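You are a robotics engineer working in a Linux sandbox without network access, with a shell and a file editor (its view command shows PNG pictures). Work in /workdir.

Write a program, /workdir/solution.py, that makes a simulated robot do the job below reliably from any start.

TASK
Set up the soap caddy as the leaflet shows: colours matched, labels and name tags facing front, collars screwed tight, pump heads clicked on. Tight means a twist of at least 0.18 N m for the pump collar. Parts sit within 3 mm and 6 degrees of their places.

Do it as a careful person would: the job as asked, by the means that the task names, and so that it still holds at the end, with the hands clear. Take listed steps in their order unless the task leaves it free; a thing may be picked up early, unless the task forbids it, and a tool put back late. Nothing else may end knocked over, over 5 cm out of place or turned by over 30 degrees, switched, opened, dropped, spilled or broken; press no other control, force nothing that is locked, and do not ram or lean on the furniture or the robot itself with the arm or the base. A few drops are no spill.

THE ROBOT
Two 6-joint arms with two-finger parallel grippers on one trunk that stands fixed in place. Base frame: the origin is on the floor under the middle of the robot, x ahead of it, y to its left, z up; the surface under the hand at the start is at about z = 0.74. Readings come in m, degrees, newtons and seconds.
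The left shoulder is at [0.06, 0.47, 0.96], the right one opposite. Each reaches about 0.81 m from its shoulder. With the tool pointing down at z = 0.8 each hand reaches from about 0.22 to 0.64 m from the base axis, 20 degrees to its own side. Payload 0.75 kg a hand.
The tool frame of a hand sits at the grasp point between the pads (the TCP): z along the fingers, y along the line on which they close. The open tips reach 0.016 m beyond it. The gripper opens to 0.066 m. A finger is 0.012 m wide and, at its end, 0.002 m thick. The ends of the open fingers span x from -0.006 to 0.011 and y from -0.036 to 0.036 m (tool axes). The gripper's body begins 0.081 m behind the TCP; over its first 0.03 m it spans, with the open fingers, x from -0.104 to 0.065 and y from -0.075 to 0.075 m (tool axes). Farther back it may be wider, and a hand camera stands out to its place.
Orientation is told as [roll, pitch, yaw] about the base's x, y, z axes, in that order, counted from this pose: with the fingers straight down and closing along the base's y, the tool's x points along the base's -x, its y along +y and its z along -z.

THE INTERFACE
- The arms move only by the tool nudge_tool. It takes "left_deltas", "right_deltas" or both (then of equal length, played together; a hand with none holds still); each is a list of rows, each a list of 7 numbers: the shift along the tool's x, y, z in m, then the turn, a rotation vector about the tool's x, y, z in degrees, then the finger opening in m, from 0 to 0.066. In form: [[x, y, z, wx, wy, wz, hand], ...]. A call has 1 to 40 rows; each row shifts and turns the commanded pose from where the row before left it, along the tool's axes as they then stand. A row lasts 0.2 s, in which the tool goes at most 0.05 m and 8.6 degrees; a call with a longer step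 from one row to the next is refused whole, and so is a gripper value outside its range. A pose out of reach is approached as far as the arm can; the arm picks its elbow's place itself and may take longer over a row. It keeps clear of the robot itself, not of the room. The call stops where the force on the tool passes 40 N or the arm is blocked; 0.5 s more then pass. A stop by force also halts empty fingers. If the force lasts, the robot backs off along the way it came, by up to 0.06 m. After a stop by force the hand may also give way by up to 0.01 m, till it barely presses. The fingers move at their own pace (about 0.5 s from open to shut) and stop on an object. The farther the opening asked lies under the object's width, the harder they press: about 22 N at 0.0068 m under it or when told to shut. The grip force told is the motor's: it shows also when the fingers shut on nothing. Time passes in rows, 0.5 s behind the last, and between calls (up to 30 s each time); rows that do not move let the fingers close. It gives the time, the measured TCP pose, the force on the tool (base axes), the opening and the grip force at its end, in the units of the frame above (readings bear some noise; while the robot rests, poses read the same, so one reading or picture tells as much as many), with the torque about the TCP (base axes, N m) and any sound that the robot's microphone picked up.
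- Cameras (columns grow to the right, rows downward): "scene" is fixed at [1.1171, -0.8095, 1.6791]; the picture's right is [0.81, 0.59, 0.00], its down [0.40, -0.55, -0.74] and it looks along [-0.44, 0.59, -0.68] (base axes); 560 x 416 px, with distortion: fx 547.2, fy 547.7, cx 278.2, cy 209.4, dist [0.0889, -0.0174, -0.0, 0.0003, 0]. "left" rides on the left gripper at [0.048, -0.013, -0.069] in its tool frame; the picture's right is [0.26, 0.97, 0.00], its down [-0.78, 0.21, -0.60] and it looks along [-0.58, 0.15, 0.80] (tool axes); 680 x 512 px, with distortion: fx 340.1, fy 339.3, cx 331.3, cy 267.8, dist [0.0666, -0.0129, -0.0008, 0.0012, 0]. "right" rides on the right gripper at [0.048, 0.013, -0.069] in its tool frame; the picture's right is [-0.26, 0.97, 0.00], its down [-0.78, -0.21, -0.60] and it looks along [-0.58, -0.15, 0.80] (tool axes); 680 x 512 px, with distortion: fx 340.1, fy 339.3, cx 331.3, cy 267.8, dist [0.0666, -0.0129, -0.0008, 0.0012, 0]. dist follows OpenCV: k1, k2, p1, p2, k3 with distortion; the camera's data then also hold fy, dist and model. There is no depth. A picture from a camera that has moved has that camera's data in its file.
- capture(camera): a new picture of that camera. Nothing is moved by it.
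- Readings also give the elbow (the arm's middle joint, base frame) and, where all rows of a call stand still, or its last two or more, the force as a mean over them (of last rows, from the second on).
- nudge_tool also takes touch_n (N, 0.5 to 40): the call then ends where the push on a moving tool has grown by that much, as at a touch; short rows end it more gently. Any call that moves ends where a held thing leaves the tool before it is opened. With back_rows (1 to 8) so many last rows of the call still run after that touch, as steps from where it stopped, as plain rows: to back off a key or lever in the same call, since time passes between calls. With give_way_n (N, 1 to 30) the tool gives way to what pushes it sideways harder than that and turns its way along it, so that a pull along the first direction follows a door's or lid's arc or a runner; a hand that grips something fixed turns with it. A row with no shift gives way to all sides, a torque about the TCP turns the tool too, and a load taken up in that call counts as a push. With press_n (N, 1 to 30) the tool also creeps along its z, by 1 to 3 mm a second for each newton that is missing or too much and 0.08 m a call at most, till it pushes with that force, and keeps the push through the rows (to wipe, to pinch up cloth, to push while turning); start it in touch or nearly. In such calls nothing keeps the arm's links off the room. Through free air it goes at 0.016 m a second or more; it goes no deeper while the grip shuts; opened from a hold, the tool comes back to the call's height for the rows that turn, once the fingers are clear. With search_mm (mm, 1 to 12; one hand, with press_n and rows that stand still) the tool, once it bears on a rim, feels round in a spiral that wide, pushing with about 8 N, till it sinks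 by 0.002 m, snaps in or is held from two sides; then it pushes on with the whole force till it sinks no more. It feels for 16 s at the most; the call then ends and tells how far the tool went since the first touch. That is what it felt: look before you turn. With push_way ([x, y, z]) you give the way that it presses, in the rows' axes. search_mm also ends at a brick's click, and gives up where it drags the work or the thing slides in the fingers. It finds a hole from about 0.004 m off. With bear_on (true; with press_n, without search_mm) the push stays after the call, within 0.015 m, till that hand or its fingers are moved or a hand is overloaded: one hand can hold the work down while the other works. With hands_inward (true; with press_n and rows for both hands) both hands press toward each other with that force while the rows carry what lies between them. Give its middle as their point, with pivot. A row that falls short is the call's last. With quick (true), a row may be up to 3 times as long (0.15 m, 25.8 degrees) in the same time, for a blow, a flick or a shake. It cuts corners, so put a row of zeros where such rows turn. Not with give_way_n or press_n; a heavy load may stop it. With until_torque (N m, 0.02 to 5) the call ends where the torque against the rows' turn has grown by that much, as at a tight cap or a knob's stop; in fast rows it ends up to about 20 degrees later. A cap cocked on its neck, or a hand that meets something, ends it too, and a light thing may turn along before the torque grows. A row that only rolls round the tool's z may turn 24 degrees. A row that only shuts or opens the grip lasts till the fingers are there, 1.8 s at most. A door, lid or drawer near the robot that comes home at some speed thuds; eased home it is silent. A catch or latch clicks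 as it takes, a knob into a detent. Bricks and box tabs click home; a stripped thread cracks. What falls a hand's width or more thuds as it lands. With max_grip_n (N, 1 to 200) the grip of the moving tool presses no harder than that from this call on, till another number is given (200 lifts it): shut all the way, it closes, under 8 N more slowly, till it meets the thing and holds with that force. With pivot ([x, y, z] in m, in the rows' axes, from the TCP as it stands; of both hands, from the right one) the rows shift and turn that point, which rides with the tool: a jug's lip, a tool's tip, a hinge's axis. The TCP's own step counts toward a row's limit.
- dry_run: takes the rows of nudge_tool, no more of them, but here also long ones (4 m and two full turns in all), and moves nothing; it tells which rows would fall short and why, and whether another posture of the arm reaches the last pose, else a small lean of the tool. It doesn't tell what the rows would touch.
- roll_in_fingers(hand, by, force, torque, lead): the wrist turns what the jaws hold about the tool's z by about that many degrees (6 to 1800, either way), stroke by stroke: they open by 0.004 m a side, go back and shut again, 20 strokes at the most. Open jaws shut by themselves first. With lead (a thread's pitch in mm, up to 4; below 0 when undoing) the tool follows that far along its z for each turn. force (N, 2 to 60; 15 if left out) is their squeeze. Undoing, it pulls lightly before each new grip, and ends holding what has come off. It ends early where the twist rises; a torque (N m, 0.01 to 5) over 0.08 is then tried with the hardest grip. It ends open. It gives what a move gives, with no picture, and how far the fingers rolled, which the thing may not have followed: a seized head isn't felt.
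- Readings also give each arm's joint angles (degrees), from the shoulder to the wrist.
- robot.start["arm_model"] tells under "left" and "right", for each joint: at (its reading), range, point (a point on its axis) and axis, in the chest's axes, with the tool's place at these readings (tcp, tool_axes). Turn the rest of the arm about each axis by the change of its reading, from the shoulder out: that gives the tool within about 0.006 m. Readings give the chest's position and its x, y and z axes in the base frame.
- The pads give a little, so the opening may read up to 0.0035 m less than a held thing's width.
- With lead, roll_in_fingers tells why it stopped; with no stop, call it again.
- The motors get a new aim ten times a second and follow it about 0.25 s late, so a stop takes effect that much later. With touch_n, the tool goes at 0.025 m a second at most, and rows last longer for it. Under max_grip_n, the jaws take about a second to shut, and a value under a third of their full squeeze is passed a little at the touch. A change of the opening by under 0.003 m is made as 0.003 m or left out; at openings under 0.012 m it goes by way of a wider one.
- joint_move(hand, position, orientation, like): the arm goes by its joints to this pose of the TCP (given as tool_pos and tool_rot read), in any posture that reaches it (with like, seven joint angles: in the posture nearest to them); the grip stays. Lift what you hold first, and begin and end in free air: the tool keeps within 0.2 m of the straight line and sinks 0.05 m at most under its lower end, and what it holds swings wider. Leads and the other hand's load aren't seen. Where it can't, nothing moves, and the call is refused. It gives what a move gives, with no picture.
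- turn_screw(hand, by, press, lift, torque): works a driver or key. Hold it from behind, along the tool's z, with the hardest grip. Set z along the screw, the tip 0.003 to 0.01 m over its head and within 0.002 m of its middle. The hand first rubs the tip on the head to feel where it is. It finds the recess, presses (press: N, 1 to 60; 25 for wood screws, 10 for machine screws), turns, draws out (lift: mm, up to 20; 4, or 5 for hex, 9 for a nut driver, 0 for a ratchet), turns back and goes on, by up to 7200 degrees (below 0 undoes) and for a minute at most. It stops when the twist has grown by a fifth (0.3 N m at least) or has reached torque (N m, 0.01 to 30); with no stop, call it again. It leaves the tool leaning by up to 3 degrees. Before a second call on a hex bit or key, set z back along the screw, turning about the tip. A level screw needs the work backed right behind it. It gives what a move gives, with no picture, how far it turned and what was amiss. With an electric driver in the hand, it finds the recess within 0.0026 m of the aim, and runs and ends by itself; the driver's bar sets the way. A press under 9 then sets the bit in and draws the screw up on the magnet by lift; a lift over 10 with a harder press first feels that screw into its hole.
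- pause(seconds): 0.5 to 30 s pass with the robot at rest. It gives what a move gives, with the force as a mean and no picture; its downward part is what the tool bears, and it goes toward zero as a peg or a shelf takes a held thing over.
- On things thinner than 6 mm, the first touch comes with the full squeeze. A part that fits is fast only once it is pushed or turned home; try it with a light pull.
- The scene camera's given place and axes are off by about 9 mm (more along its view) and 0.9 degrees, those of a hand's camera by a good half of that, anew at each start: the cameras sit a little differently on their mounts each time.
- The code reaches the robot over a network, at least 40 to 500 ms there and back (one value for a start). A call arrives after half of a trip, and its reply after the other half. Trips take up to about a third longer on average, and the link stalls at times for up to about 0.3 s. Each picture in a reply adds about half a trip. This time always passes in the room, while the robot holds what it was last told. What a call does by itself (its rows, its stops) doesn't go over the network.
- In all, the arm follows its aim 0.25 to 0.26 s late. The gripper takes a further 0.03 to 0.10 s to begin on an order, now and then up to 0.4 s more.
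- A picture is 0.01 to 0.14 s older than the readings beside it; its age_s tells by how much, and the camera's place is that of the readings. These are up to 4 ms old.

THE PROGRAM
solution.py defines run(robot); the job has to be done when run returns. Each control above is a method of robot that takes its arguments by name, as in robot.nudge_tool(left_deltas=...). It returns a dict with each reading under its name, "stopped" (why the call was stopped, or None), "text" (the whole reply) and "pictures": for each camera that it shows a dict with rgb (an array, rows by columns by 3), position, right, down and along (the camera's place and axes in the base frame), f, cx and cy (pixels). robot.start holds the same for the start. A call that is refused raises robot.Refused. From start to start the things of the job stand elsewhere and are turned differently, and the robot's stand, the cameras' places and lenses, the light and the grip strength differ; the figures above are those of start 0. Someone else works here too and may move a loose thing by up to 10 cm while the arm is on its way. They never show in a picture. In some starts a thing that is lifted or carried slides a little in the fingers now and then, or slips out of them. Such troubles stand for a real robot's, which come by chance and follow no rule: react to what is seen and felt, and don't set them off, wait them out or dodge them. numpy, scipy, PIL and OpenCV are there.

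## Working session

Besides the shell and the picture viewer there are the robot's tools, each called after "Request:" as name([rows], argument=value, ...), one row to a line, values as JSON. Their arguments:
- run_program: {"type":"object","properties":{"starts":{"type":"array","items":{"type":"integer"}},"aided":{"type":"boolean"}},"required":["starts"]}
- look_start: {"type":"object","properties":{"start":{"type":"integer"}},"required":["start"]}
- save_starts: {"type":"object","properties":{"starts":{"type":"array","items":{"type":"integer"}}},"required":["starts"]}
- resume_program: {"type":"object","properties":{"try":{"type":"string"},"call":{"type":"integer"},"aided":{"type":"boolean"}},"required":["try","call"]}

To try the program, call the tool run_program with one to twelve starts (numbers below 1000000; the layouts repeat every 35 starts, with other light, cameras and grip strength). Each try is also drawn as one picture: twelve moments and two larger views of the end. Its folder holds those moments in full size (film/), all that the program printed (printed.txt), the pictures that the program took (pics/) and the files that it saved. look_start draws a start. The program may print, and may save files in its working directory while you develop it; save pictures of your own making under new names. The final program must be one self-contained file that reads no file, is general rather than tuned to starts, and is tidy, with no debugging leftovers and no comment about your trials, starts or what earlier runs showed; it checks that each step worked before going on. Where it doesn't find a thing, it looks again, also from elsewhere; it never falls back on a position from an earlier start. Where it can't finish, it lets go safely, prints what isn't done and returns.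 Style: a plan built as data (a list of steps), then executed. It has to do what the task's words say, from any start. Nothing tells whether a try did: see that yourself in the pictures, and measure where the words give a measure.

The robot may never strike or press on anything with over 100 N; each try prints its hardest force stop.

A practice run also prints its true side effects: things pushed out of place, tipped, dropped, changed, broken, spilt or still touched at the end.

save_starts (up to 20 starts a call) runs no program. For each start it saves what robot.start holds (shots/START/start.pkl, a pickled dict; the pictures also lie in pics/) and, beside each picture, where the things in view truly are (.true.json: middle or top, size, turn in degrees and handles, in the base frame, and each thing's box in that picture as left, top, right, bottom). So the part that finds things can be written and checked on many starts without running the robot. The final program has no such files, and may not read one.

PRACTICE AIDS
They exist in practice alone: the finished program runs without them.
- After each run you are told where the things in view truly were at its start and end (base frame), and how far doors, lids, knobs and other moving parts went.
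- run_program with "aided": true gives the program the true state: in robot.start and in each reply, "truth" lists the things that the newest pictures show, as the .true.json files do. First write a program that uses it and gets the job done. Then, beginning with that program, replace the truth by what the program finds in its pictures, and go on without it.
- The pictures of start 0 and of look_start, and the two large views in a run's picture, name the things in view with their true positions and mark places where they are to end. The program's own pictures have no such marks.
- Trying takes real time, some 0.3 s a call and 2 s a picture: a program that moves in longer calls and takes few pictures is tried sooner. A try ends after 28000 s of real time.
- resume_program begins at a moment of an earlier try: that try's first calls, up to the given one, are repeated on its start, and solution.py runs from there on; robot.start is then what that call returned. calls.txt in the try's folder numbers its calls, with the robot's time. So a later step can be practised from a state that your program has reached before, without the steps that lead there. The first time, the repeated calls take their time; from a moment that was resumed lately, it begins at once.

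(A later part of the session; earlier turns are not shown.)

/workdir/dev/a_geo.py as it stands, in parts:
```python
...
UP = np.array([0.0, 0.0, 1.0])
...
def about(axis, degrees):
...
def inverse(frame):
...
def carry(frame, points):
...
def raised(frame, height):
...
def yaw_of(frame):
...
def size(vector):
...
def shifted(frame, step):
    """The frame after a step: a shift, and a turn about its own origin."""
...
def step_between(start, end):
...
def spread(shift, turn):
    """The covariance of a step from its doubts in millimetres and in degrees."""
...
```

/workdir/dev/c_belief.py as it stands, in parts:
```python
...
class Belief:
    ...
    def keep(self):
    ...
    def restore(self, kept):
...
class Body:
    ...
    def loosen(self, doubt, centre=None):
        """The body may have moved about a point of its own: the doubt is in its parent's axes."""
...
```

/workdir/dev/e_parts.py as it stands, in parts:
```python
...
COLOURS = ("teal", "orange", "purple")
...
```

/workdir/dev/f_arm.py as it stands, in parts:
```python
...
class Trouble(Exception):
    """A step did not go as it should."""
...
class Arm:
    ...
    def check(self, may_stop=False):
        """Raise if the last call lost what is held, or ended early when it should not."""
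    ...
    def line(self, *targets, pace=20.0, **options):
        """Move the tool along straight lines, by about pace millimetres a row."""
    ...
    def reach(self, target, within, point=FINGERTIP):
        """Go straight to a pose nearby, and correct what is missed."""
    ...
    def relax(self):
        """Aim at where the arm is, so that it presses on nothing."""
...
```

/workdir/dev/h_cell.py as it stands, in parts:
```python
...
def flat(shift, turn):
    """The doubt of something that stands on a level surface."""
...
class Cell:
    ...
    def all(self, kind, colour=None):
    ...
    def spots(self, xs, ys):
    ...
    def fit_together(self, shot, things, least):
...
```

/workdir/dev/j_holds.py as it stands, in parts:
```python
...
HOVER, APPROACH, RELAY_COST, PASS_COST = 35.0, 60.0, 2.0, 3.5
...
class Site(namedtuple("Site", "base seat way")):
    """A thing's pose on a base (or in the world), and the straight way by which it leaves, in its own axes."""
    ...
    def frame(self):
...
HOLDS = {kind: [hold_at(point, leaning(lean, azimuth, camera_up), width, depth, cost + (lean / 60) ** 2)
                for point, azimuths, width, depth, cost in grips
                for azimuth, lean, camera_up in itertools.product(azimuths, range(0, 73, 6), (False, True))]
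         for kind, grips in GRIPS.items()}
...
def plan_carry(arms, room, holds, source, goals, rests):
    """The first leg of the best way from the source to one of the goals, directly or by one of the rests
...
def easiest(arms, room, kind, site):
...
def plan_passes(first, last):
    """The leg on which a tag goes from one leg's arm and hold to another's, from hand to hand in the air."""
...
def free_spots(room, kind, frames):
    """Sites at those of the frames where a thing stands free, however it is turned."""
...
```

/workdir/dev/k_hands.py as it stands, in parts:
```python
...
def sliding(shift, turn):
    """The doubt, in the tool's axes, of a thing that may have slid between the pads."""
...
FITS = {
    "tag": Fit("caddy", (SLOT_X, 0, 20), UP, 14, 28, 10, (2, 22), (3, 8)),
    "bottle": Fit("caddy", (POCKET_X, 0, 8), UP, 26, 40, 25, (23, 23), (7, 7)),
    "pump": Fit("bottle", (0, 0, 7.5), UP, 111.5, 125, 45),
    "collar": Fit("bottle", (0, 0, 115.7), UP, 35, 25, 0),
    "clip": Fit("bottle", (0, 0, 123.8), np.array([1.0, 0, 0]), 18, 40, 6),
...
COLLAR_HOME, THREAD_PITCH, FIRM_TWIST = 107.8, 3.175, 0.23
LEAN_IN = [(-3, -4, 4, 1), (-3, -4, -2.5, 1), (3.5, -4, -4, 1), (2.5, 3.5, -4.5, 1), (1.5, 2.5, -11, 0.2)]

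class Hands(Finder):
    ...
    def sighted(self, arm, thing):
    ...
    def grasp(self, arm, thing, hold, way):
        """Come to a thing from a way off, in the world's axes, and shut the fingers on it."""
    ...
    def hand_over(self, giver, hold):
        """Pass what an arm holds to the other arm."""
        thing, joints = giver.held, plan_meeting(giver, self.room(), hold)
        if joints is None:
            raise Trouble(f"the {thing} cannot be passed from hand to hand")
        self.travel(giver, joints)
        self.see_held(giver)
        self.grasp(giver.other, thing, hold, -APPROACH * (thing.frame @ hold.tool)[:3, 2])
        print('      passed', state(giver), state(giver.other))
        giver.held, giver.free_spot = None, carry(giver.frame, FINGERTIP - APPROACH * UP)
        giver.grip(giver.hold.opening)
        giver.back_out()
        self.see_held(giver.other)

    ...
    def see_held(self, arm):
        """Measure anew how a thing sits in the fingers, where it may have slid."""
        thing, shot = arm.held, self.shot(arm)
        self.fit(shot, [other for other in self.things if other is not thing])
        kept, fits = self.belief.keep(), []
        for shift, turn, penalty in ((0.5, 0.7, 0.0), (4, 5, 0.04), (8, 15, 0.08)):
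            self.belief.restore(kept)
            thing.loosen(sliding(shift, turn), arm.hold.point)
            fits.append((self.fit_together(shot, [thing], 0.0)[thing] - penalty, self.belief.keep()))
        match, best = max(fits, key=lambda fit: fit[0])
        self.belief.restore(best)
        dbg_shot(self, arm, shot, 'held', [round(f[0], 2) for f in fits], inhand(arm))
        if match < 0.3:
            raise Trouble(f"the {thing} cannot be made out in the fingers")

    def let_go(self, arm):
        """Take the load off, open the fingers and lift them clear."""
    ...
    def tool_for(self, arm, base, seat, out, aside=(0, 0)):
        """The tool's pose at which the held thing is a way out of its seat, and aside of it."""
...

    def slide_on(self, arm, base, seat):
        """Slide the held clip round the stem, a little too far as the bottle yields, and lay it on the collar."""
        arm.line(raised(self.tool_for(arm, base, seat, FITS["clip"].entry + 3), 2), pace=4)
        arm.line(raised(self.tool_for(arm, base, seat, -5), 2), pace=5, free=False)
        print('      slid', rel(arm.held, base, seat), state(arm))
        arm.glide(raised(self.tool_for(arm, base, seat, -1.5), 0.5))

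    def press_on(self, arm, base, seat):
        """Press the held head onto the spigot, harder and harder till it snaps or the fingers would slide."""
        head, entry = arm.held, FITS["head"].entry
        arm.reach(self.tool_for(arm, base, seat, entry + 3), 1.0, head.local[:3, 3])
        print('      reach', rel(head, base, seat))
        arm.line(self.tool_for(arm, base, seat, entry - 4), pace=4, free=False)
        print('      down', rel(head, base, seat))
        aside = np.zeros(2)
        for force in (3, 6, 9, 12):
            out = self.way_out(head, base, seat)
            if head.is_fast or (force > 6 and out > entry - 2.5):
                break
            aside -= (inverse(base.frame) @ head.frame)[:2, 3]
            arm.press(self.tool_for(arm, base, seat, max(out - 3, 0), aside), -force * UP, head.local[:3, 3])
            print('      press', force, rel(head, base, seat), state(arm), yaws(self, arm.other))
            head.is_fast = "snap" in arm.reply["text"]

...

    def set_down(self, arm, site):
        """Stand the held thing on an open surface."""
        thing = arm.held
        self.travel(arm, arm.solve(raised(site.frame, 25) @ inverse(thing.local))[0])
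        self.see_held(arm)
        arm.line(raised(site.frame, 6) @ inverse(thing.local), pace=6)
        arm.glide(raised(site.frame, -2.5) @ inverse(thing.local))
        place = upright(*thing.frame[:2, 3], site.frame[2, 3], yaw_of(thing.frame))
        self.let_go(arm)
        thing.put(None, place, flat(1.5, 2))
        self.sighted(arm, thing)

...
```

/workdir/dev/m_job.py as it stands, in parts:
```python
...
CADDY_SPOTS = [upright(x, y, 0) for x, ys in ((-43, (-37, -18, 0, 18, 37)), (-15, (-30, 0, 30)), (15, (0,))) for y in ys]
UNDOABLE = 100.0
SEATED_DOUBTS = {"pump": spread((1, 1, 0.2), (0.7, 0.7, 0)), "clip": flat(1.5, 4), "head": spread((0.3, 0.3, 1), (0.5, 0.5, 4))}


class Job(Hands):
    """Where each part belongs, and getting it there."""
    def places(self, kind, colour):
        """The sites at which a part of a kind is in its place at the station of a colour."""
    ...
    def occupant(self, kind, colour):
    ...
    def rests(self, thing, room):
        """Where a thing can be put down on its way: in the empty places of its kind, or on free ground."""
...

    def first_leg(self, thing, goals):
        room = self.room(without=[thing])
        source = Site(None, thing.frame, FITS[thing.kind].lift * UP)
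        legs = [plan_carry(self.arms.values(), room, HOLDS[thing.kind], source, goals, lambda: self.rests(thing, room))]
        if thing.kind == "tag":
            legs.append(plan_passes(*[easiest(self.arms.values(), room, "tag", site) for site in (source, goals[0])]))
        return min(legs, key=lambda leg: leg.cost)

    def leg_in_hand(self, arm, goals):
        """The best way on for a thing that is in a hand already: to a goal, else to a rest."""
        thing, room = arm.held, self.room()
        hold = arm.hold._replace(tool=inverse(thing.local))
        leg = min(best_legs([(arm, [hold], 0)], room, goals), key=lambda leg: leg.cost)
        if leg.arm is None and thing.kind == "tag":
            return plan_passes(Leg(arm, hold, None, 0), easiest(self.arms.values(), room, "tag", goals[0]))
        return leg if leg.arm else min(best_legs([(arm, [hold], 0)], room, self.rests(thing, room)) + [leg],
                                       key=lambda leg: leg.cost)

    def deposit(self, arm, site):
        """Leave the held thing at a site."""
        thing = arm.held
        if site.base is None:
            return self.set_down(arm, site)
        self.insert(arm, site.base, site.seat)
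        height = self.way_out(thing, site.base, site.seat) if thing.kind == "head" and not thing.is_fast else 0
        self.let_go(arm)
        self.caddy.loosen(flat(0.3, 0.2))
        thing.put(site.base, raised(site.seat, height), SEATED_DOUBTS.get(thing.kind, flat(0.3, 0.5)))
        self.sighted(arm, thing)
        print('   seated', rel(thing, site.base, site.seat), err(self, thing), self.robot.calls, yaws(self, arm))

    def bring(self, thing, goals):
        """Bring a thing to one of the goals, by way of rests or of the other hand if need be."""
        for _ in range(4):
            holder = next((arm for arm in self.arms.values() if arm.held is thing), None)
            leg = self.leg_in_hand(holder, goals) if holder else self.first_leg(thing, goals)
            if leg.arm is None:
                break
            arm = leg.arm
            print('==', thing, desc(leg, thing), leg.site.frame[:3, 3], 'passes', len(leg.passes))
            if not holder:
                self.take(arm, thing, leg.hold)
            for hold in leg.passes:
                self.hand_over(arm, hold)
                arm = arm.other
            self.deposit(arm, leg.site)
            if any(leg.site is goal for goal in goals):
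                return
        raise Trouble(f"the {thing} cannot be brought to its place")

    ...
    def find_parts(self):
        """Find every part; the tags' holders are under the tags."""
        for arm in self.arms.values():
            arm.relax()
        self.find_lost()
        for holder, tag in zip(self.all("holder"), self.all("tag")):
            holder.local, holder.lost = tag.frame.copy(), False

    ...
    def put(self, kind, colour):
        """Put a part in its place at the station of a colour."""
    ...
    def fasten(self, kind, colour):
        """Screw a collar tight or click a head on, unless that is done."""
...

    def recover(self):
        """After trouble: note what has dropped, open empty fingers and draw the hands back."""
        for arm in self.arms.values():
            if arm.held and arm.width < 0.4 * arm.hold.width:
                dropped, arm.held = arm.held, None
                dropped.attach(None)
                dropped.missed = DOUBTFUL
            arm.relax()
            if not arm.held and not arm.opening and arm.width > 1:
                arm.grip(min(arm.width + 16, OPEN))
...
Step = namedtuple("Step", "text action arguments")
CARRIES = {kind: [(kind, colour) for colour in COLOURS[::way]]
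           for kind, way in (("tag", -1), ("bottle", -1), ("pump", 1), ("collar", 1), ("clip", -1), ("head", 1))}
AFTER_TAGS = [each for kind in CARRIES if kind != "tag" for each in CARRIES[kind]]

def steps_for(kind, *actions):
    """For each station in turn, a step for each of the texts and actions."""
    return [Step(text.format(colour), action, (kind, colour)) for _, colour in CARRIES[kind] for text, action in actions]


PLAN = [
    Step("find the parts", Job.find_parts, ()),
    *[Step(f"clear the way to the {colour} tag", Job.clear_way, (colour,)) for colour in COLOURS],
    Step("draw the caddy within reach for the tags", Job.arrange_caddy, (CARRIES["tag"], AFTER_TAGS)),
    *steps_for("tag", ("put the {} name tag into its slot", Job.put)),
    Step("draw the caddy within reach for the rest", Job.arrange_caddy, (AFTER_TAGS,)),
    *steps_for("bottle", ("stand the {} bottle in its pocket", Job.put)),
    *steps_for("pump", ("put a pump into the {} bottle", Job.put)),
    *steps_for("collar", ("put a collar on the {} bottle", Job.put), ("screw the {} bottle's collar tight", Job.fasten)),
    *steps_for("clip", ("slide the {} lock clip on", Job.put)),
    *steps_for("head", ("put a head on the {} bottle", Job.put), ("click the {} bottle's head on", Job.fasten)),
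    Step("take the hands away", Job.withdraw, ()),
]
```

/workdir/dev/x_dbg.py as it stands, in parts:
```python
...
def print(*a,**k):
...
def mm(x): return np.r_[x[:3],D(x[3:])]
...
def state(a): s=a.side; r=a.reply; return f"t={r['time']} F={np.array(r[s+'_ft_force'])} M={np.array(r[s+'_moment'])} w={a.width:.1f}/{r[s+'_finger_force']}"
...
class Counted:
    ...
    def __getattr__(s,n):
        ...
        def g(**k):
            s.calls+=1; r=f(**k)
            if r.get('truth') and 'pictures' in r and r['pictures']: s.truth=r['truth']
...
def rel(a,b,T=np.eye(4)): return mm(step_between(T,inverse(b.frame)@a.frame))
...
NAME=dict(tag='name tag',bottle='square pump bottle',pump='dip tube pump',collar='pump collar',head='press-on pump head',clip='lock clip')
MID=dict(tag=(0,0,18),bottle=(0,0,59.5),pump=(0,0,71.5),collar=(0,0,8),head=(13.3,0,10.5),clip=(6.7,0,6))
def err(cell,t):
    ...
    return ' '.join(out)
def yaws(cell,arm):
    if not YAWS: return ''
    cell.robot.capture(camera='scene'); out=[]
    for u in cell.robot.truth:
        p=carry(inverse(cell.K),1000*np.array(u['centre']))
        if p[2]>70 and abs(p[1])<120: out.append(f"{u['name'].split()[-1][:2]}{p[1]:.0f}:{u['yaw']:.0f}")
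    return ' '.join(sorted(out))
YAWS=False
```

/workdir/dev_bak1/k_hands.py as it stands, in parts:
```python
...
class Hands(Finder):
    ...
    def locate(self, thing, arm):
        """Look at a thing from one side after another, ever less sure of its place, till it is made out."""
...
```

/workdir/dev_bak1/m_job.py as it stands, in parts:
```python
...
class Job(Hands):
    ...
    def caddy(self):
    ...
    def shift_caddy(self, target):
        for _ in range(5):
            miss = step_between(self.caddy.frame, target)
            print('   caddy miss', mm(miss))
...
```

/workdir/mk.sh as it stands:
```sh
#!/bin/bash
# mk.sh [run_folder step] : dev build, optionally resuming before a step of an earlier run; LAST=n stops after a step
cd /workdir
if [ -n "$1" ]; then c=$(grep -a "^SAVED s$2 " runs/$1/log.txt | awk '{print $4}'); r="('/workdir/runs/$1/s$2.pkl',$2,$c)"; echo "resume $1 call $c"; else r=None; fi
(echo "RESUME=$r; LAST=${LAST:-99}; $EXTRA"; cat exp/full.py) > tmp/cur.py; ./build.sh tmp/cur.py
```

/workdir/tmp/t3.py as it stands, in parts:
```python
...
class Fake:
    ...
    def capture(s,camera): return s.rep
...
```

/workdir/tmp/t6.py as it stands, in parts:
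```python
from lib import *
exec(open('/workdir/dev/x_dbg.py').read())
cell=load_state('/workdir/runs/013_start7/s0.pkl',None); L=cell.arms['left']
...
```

```bash
cd /workdir && cp -r dev dev_bak2 && python3 - <<'E'
import re
def sub(f,a,b):
    s=open(f).read(); assert s.count(a)==1,(f,a,s.count(a)); open(f,'w').write(s.replace(a,b))
k='dev/k_hands.py'
sub(k,'''        kept, fits = self.belief.keep(), []
        for shift, turn, penalty in ((0.5, 0.7, 0.0), (4, 5, 0.04), (8, 15, 0.08)):
            self.belief.restore(kept)
            thing.loosen(sliding(shift, turn), arm.hold.point)
            fits.append((self.fit_together(shot, [thing], 0.0)[thing] - penalty, self.belief.keep()))
''','''        kept, fits, before = self.belief.keep(), [], carry(thing.local, arm.hold.point)
        for shift, turn in ((0.5, 0.7), (4, 5), (8, 15)):
            self.belief.restore(kept)
            thing.loosen(sliding(shift, turn), arm.hold.point)
            match = self.fit_together(shot, [thing], 0.0)[thing]
            fits.append((match - 0.01 * (shift + size(carry(thing.local, arm.hold.point) - before)), self.belief.keep()))
''')
sub(k,'''        self.see_held(giver)
        self.grasp(''','''        self.see_held(giver)
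        thing.loosen(sliding(2, 2), giver.hold.point)
        self.grasp(''')
a=open(k).read(); i=a.index('    def slide_on'); j=a.index('    def press_on')
open(k,'w').write(a[:i]+'''    def slide_on(self, arm, base, seat):
        """Slide the held clip round the stem, but not so far that the bottle leans. Stop if a prong catches."""
        point = arm.held.local[:3, 3]
        mouth, midway, home = [raised(self.tool_for(arm, base, seat, out), 1.5) for out in (15, 7, 0.6)]
        arm.reach(mouth, 0.9, point)
        print('      mouth', rel(arm.held, base, seat))
        arm.line(midway, pace=3)
        print('      midway', rel(arm.held, base, seat))
        if size(arm.miss(midway, point)[:2]) < 3:
            arm.reach(home, 0.9, point)
        print('      slid', rel(arm.held, base, seat), state(arm))

'''+a[j:])
sub(k,'''    def set_down(self''','''    def leave_in(self, arm, base, seat):
        """Let go of the held thing in its seat, and see how it sits. The clips may have shifted too."""
        thing = arm.held
        self.let_go(arm)
        self.caddy.loosen(flat(0.3, 0.2))
        thing.put(base, seat, SEATED_DOUBTS.get(thing.kind, flat(0.3, 0.5)))
        self.sighted(arm, thing)
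        print('   seated', rel(thing, base, seat), err(self, thing), self.robot.calls, yaws(self, arm))

    def straighten(self, thing, site):
        """Take hold of a thing that sits askew, and bring it to its place without lifting it."""
        arm, hold, *_ = easiest(self.arms.values(), self.room(without=[thing]), thing.kind, site._replace(way=UP))
        if arm is None:
            raise Trouble(f"the {thing} sits askew and is out of reach")
        print('== straighten', thing, rel(thing, site.base, site.seat))
        self.grasp(arm, thing, hold, HOVER * UP)
        self.see_held(arm)
        arm.reach(raised(self.tool_for(arm, site.base, site.seat, 0), not thing.is_fast), 0.9, thing.local[:3, 3])
        self.leave_in(arm, site.base, site.seat)

    def set_down(self''')
sub(k,'''LEAN_IN = [''','''SEATED_DOUBTS = {"pump": spread((1, 1, 0.2), (0.7, 0.7, 0)), "clip": flat(1.5, 4), "head": spread((0.3, 0.3, 1), (0.5, 0.5, 4))}
LEAN_IN = [''')
sub(k," The clips may have shifted too.","")
m='dev/m_job.py'
sub(m,'''SEATED_DOUBTS = {"pump": spread((1, 1, 0.2), (0.7, 0.7, 0)), "clip": flat(1.5, 4), "head": spread((0.3, 0.3, 1), (0.5, 0.5, 4))}
''','')
sub(m,"UNDOABLE = 100.0","DEAR, UNDOABLE = 10.0, 100.0\nALLOWED_SHIFT, ALLOWED_TURN = 2.0, 3.5")
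a=open(m).read(); i=a.index('    def first_leg'); j=a.index('    def leg_in_hand')
open(m,'w').write(a[:i]+'''    def first_leg(self, thing, goals):
        """How best to begin bringing a thing to a goal. A tag may go from hand to hand, another part be fetched nearer."""
        arms, room = self.arms.values(), self.room(without=[thing])
        source = Site(None, thing.frame, FITS[thing.kind].lift * UP)

        def plan(start, ends):
            return plan_carry(arms, room, HOLDS[thing.kind], start, ends, lambda: self.rests(thing, room))

        legs = [plan(source, goals)]
        if thing.kind == "tag":
            legs.append(plan_passes(*[easiest(arms, room, "tag", site) for site in (source, goals[0])]))
        elif thing.kind != "pump" and legs[0].cost > DEAR:
            handy = free_spots(room, thing.kind, self.spots((0, 20, 40), np.sign(thing.frame[1, 3]) * np.arange(250, 341, 30)))
            if handy:
                nearer = plan(source, [site for site in handy if site.frame[0, 0] > 0.99])
                legs.append(nearer._replace(cost=nearer.cost + RELAY_COST + plan(nearer.site, goals).cost))
        return min(legs, key=lambda leg: leg.cost)

'''+a[j:])
sub(m,'''        self.let_go(arm)
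        self.caddy.loosen(flat(0.3, 0.2))
        thing.put(site.base, raised(site.seat, height), SEATED_DOUBTS.get(thing.kind, flat(0.3, 0.5)))
        self.sighted(arm, thing)
        print('   seated', rel(thing, site.base, site.seat), err(self, thing), self.robot.calls, yaws(self, arm))
''','''        self.leave_in(arm, site.base, raised(site.seat, height))
''')
sub(m,"        for _ in range(4):\n            holder","        for _ in range(5):\n            holder")
sub(m,'''    def recover(self):''','''    def check(self, kind, colour):
        """Look afresh at a part that sits loosely: put it back if it has gone, and straighten it if it has shifted."""
        self.fasten(kind, colour) if kind == "head" else self.put(kind, colour)
        thing, place = self.occupant(kind, colour), self.places(kind, colour)[0]
        thing.loosen(SEATED_DOUBTS[kind])
        self.locate(thing)
        miss = step_between(place.frame, thing.frame)
        print('   check', thing, mm(miss), err(self, thing), yaws(self, None))
        if size(miss[:3]) > ALLOWED_SHIFT or abs(np.degrees(miss[5])) > ALLOWED_TURN:
            if thing is self.occupant(kind, colour):
                self.straighten(thing, place)
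            raise Trouble(f"the {thing} does not sit as it should")

    def recover(self):''')
sub(m,'''            arm.relax()
            if not arm.held and''','''            if arm.held:
                arm.held.put(arm.tool, inverse(arm.hold.tool), sliding(3, 3) + spread(0.3, 1))
            arm.relax()
            if not arm.held and''')
a=open(m).read(); i=a.index('def steps_for')
open(m,'w').write(a[:i]+'''def steps_for(kind, *actions):
    """For each station in turn, a step for each of the texts, actions and kinds of parts."""
    return [Step(text.format(colour), action, (*(other or [kind]), colour))
            for _, colour in CARRIES[kind] for text, action, *other in actions]


PLAN = [
    Step("find the parts", Job.find_parts, ()),
    *[Step(f"clear the way to the {colour} tag", Job.clear_way, (colour,)) for colour in COLOURS],
    Step("draw the caddy within reach for the tags", Job.arrange_caddy, (CARRIES["tag"], AFTER_TAGS)),
    *steps_for("tag", ("put the {} name tag into its slot", Job.put)),
    Step("draw the caddy within reach for the rest", Job.arrange_caddy, (AFTER_TAGS,)),
    *steps_for("bottle", ("stand the {} bottle in its pocket", Job.put)),
    *steps_for("pump", ("put a pump into the {} bottle", Job.put)),
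    *steps_for("collar", ("put a collar on the {} bottle", Job.put), ("screw the {} bottle's collar tight", Job.fasten)),
    *steps_for("clip", ("slide the {} lock clip on", Job.put)),
    *steps_for("head", ("see that the {} lock clip sits right", Job.check, "clip"),
               ("click a head onto the {} bottle", Job.fasten)),
    *steps_for("head", ("see that the {} bottle's head faces front", Job.check)),
    Step("take the hands away", Job.withdraw, ()),
]
''')
x='dev/x_dbg.py'
sub(x,"s.calls+=1; r=f(**k)","r=f(**k); s.calls+=1")
a=open(x).read(); i=a.index('def yaws')
open(x,'w').write(a[:i]+'''def yaws(cell,arm):
    if not YAWS or not cell.robot.start.get('truth') or not any(t.parent for t in cell.all('clip')): return ''
    old=cell.robot.truth; cell.robot.capture(camera='scene'); out=[]; T=cell.robot.truth; cell.robot.truth=old
    P=[(carry(inverse(cell.K),1000*np.array(u['centre'])),u) for u in T]; B=[(p,u) for p,u in P if u['name']==NAME['bottle']]
    for p,u in sorted(P,key=lambda x:(x[1]['name'],x[0][1])):
        if u['name'] in (NAME['clip'],NAME['head']) and p[2]>70 and B:
            q,v=min(B,key=lambda b:abs(b[0][1]-p[1])); k='clip' if 'clip' in u['name'] else 'head'; a=u['yaw']-90-yaw_of(cell.K)
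            d=p-about('z',a)@MID[k]-q; out.append(f"{k[0]}({d[0]:.0f},{d[1]:.0f},{u['yaw']-v['yaw']:.0f}d)")
    return 'TRUE '+' '.join(out)
YAWS=True
''')
E
./mk.sh && cd tmp && (timeout 570 python3 dry7.py 33,8 & timeout 570 python3 dry7.py 19,31,34; wait)
```

```text
33 [570.  35.] [('orange bottle', array([-170., -280.]), 'r6u:0.0')] [107.4  16.3  15.8  16.7 110.6 123.9 225.7 114.9 332.1] [-43.   0.] r30d:4.0P3... r12u:4.3P3... r24u:4.4P2..
     [ 26.  31.  31.  36.  26. 137. 216.  56. 321.] [-43. -37.] r42d:1.1 r30d:0.6 r18d:0.2 l48d:1.8 l36d:0.9 l24d:0.5 l30d:6.0* l30d:0.6 l18u:0.3 r48d:9.2* r42d:1.5 r24d:0.5 l42d:1.8 l30d:0.6 l18d:0.3 41
8 [569.  39.] [('orange bottle', array([-170., -280.]), 'r6u:0.0')] [108.6  15.9  15.8  17.  110.6 208.8 225.7 114.4 322.9] [-43.   0.] r30d:4.1P3... r18u:4.3P3... r24u:4.5P2..
     [ 25.  29.  30.  36.  26.  40. 215.  56. 229.] [-43. -37.] r42d:1.2 r30d:0.6 r18d:0.2 l48d:1.7 l36d:0.9 l24d:0.5 l30d:5.2* l30d:0.5 l18d:0.2 r48d:9.5* r42d:1.6 r30d:0.5 l42d:1.7 l30d:0.5 l18d:0.2 37
19 [566.  43.] [('orange bottle', array([-170., -280.]), 'r6u:0.0')] [ 12.1  15.3  15.4  16.3  17.  113.4 207.7 114.2 236.6] [-43. -37.] r30d:4.2P3... r12u:5.2P3... r24d:0.6
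     [ 21.  28.  29.  35.  39.  38.  37.  58. 324.] [-43. -37.] r42d:1.2 r30d:0.6 r18d:0.2 l48d:1.5 l36d:0.8 l24d:0.4 l36d:2.4 l30d:0.5 l18u:0.2 r48d:9.1* r42d:1.7 r30d:0.5 l42d:1.6 l30d:0.5 l18d:0.2 39
31 [571.  27.] [('orange bottle', array([-170., -280.]), 'r6u:0.0'), ('teal bottle', array([-170., -370.]), 'r0d:0.0')] [111.2  16.6  16.   16.5 111.6 218.6 208.  113.4 341.6] [-43.   0.] r18d:3.8P3... r18u:4.7P3... r24u:4.5P2..
     [ 30.  30.  30.  30.  36. 140.  39.  42. 416.] [-43. -18.] r42u:1.3 r30u:0.6 r18u:0.2 l48d:1.6 l36d:0.9 l24d:0.5 l42d:2.9 l30d:0.5 l18d:0.2 r42d:10.9+ r36d:6.9 r30d:0.5 l42d:1.8 l30d:0.5 l18d:0.2 36
34 [570.  35.] [('orange bottle', array([-170., -280.]), 'r6u:0.0')] [107.4  16.3  15.8  16.7 110.6 123.9 225.7 114.9 332.1] [-43.   0.] r30d:4.0P3... r12u:4.3P3... r24u:4.4P2..
     [ 26.  31.  31.  36.  26. 137. 216.  56. 321.] [-43. -37.] r42d:1.1 r30d:0.6 r18d:0.2 l48d:1.8 l36d:0.9 l24d:0.5 l30d:6.0* l30d:0.6 l18u:0.3 r48d:9.2* r42d:1.5 r24d:0.5 l42d:1.8 l30d:0.6 l18d:0.3 40
```

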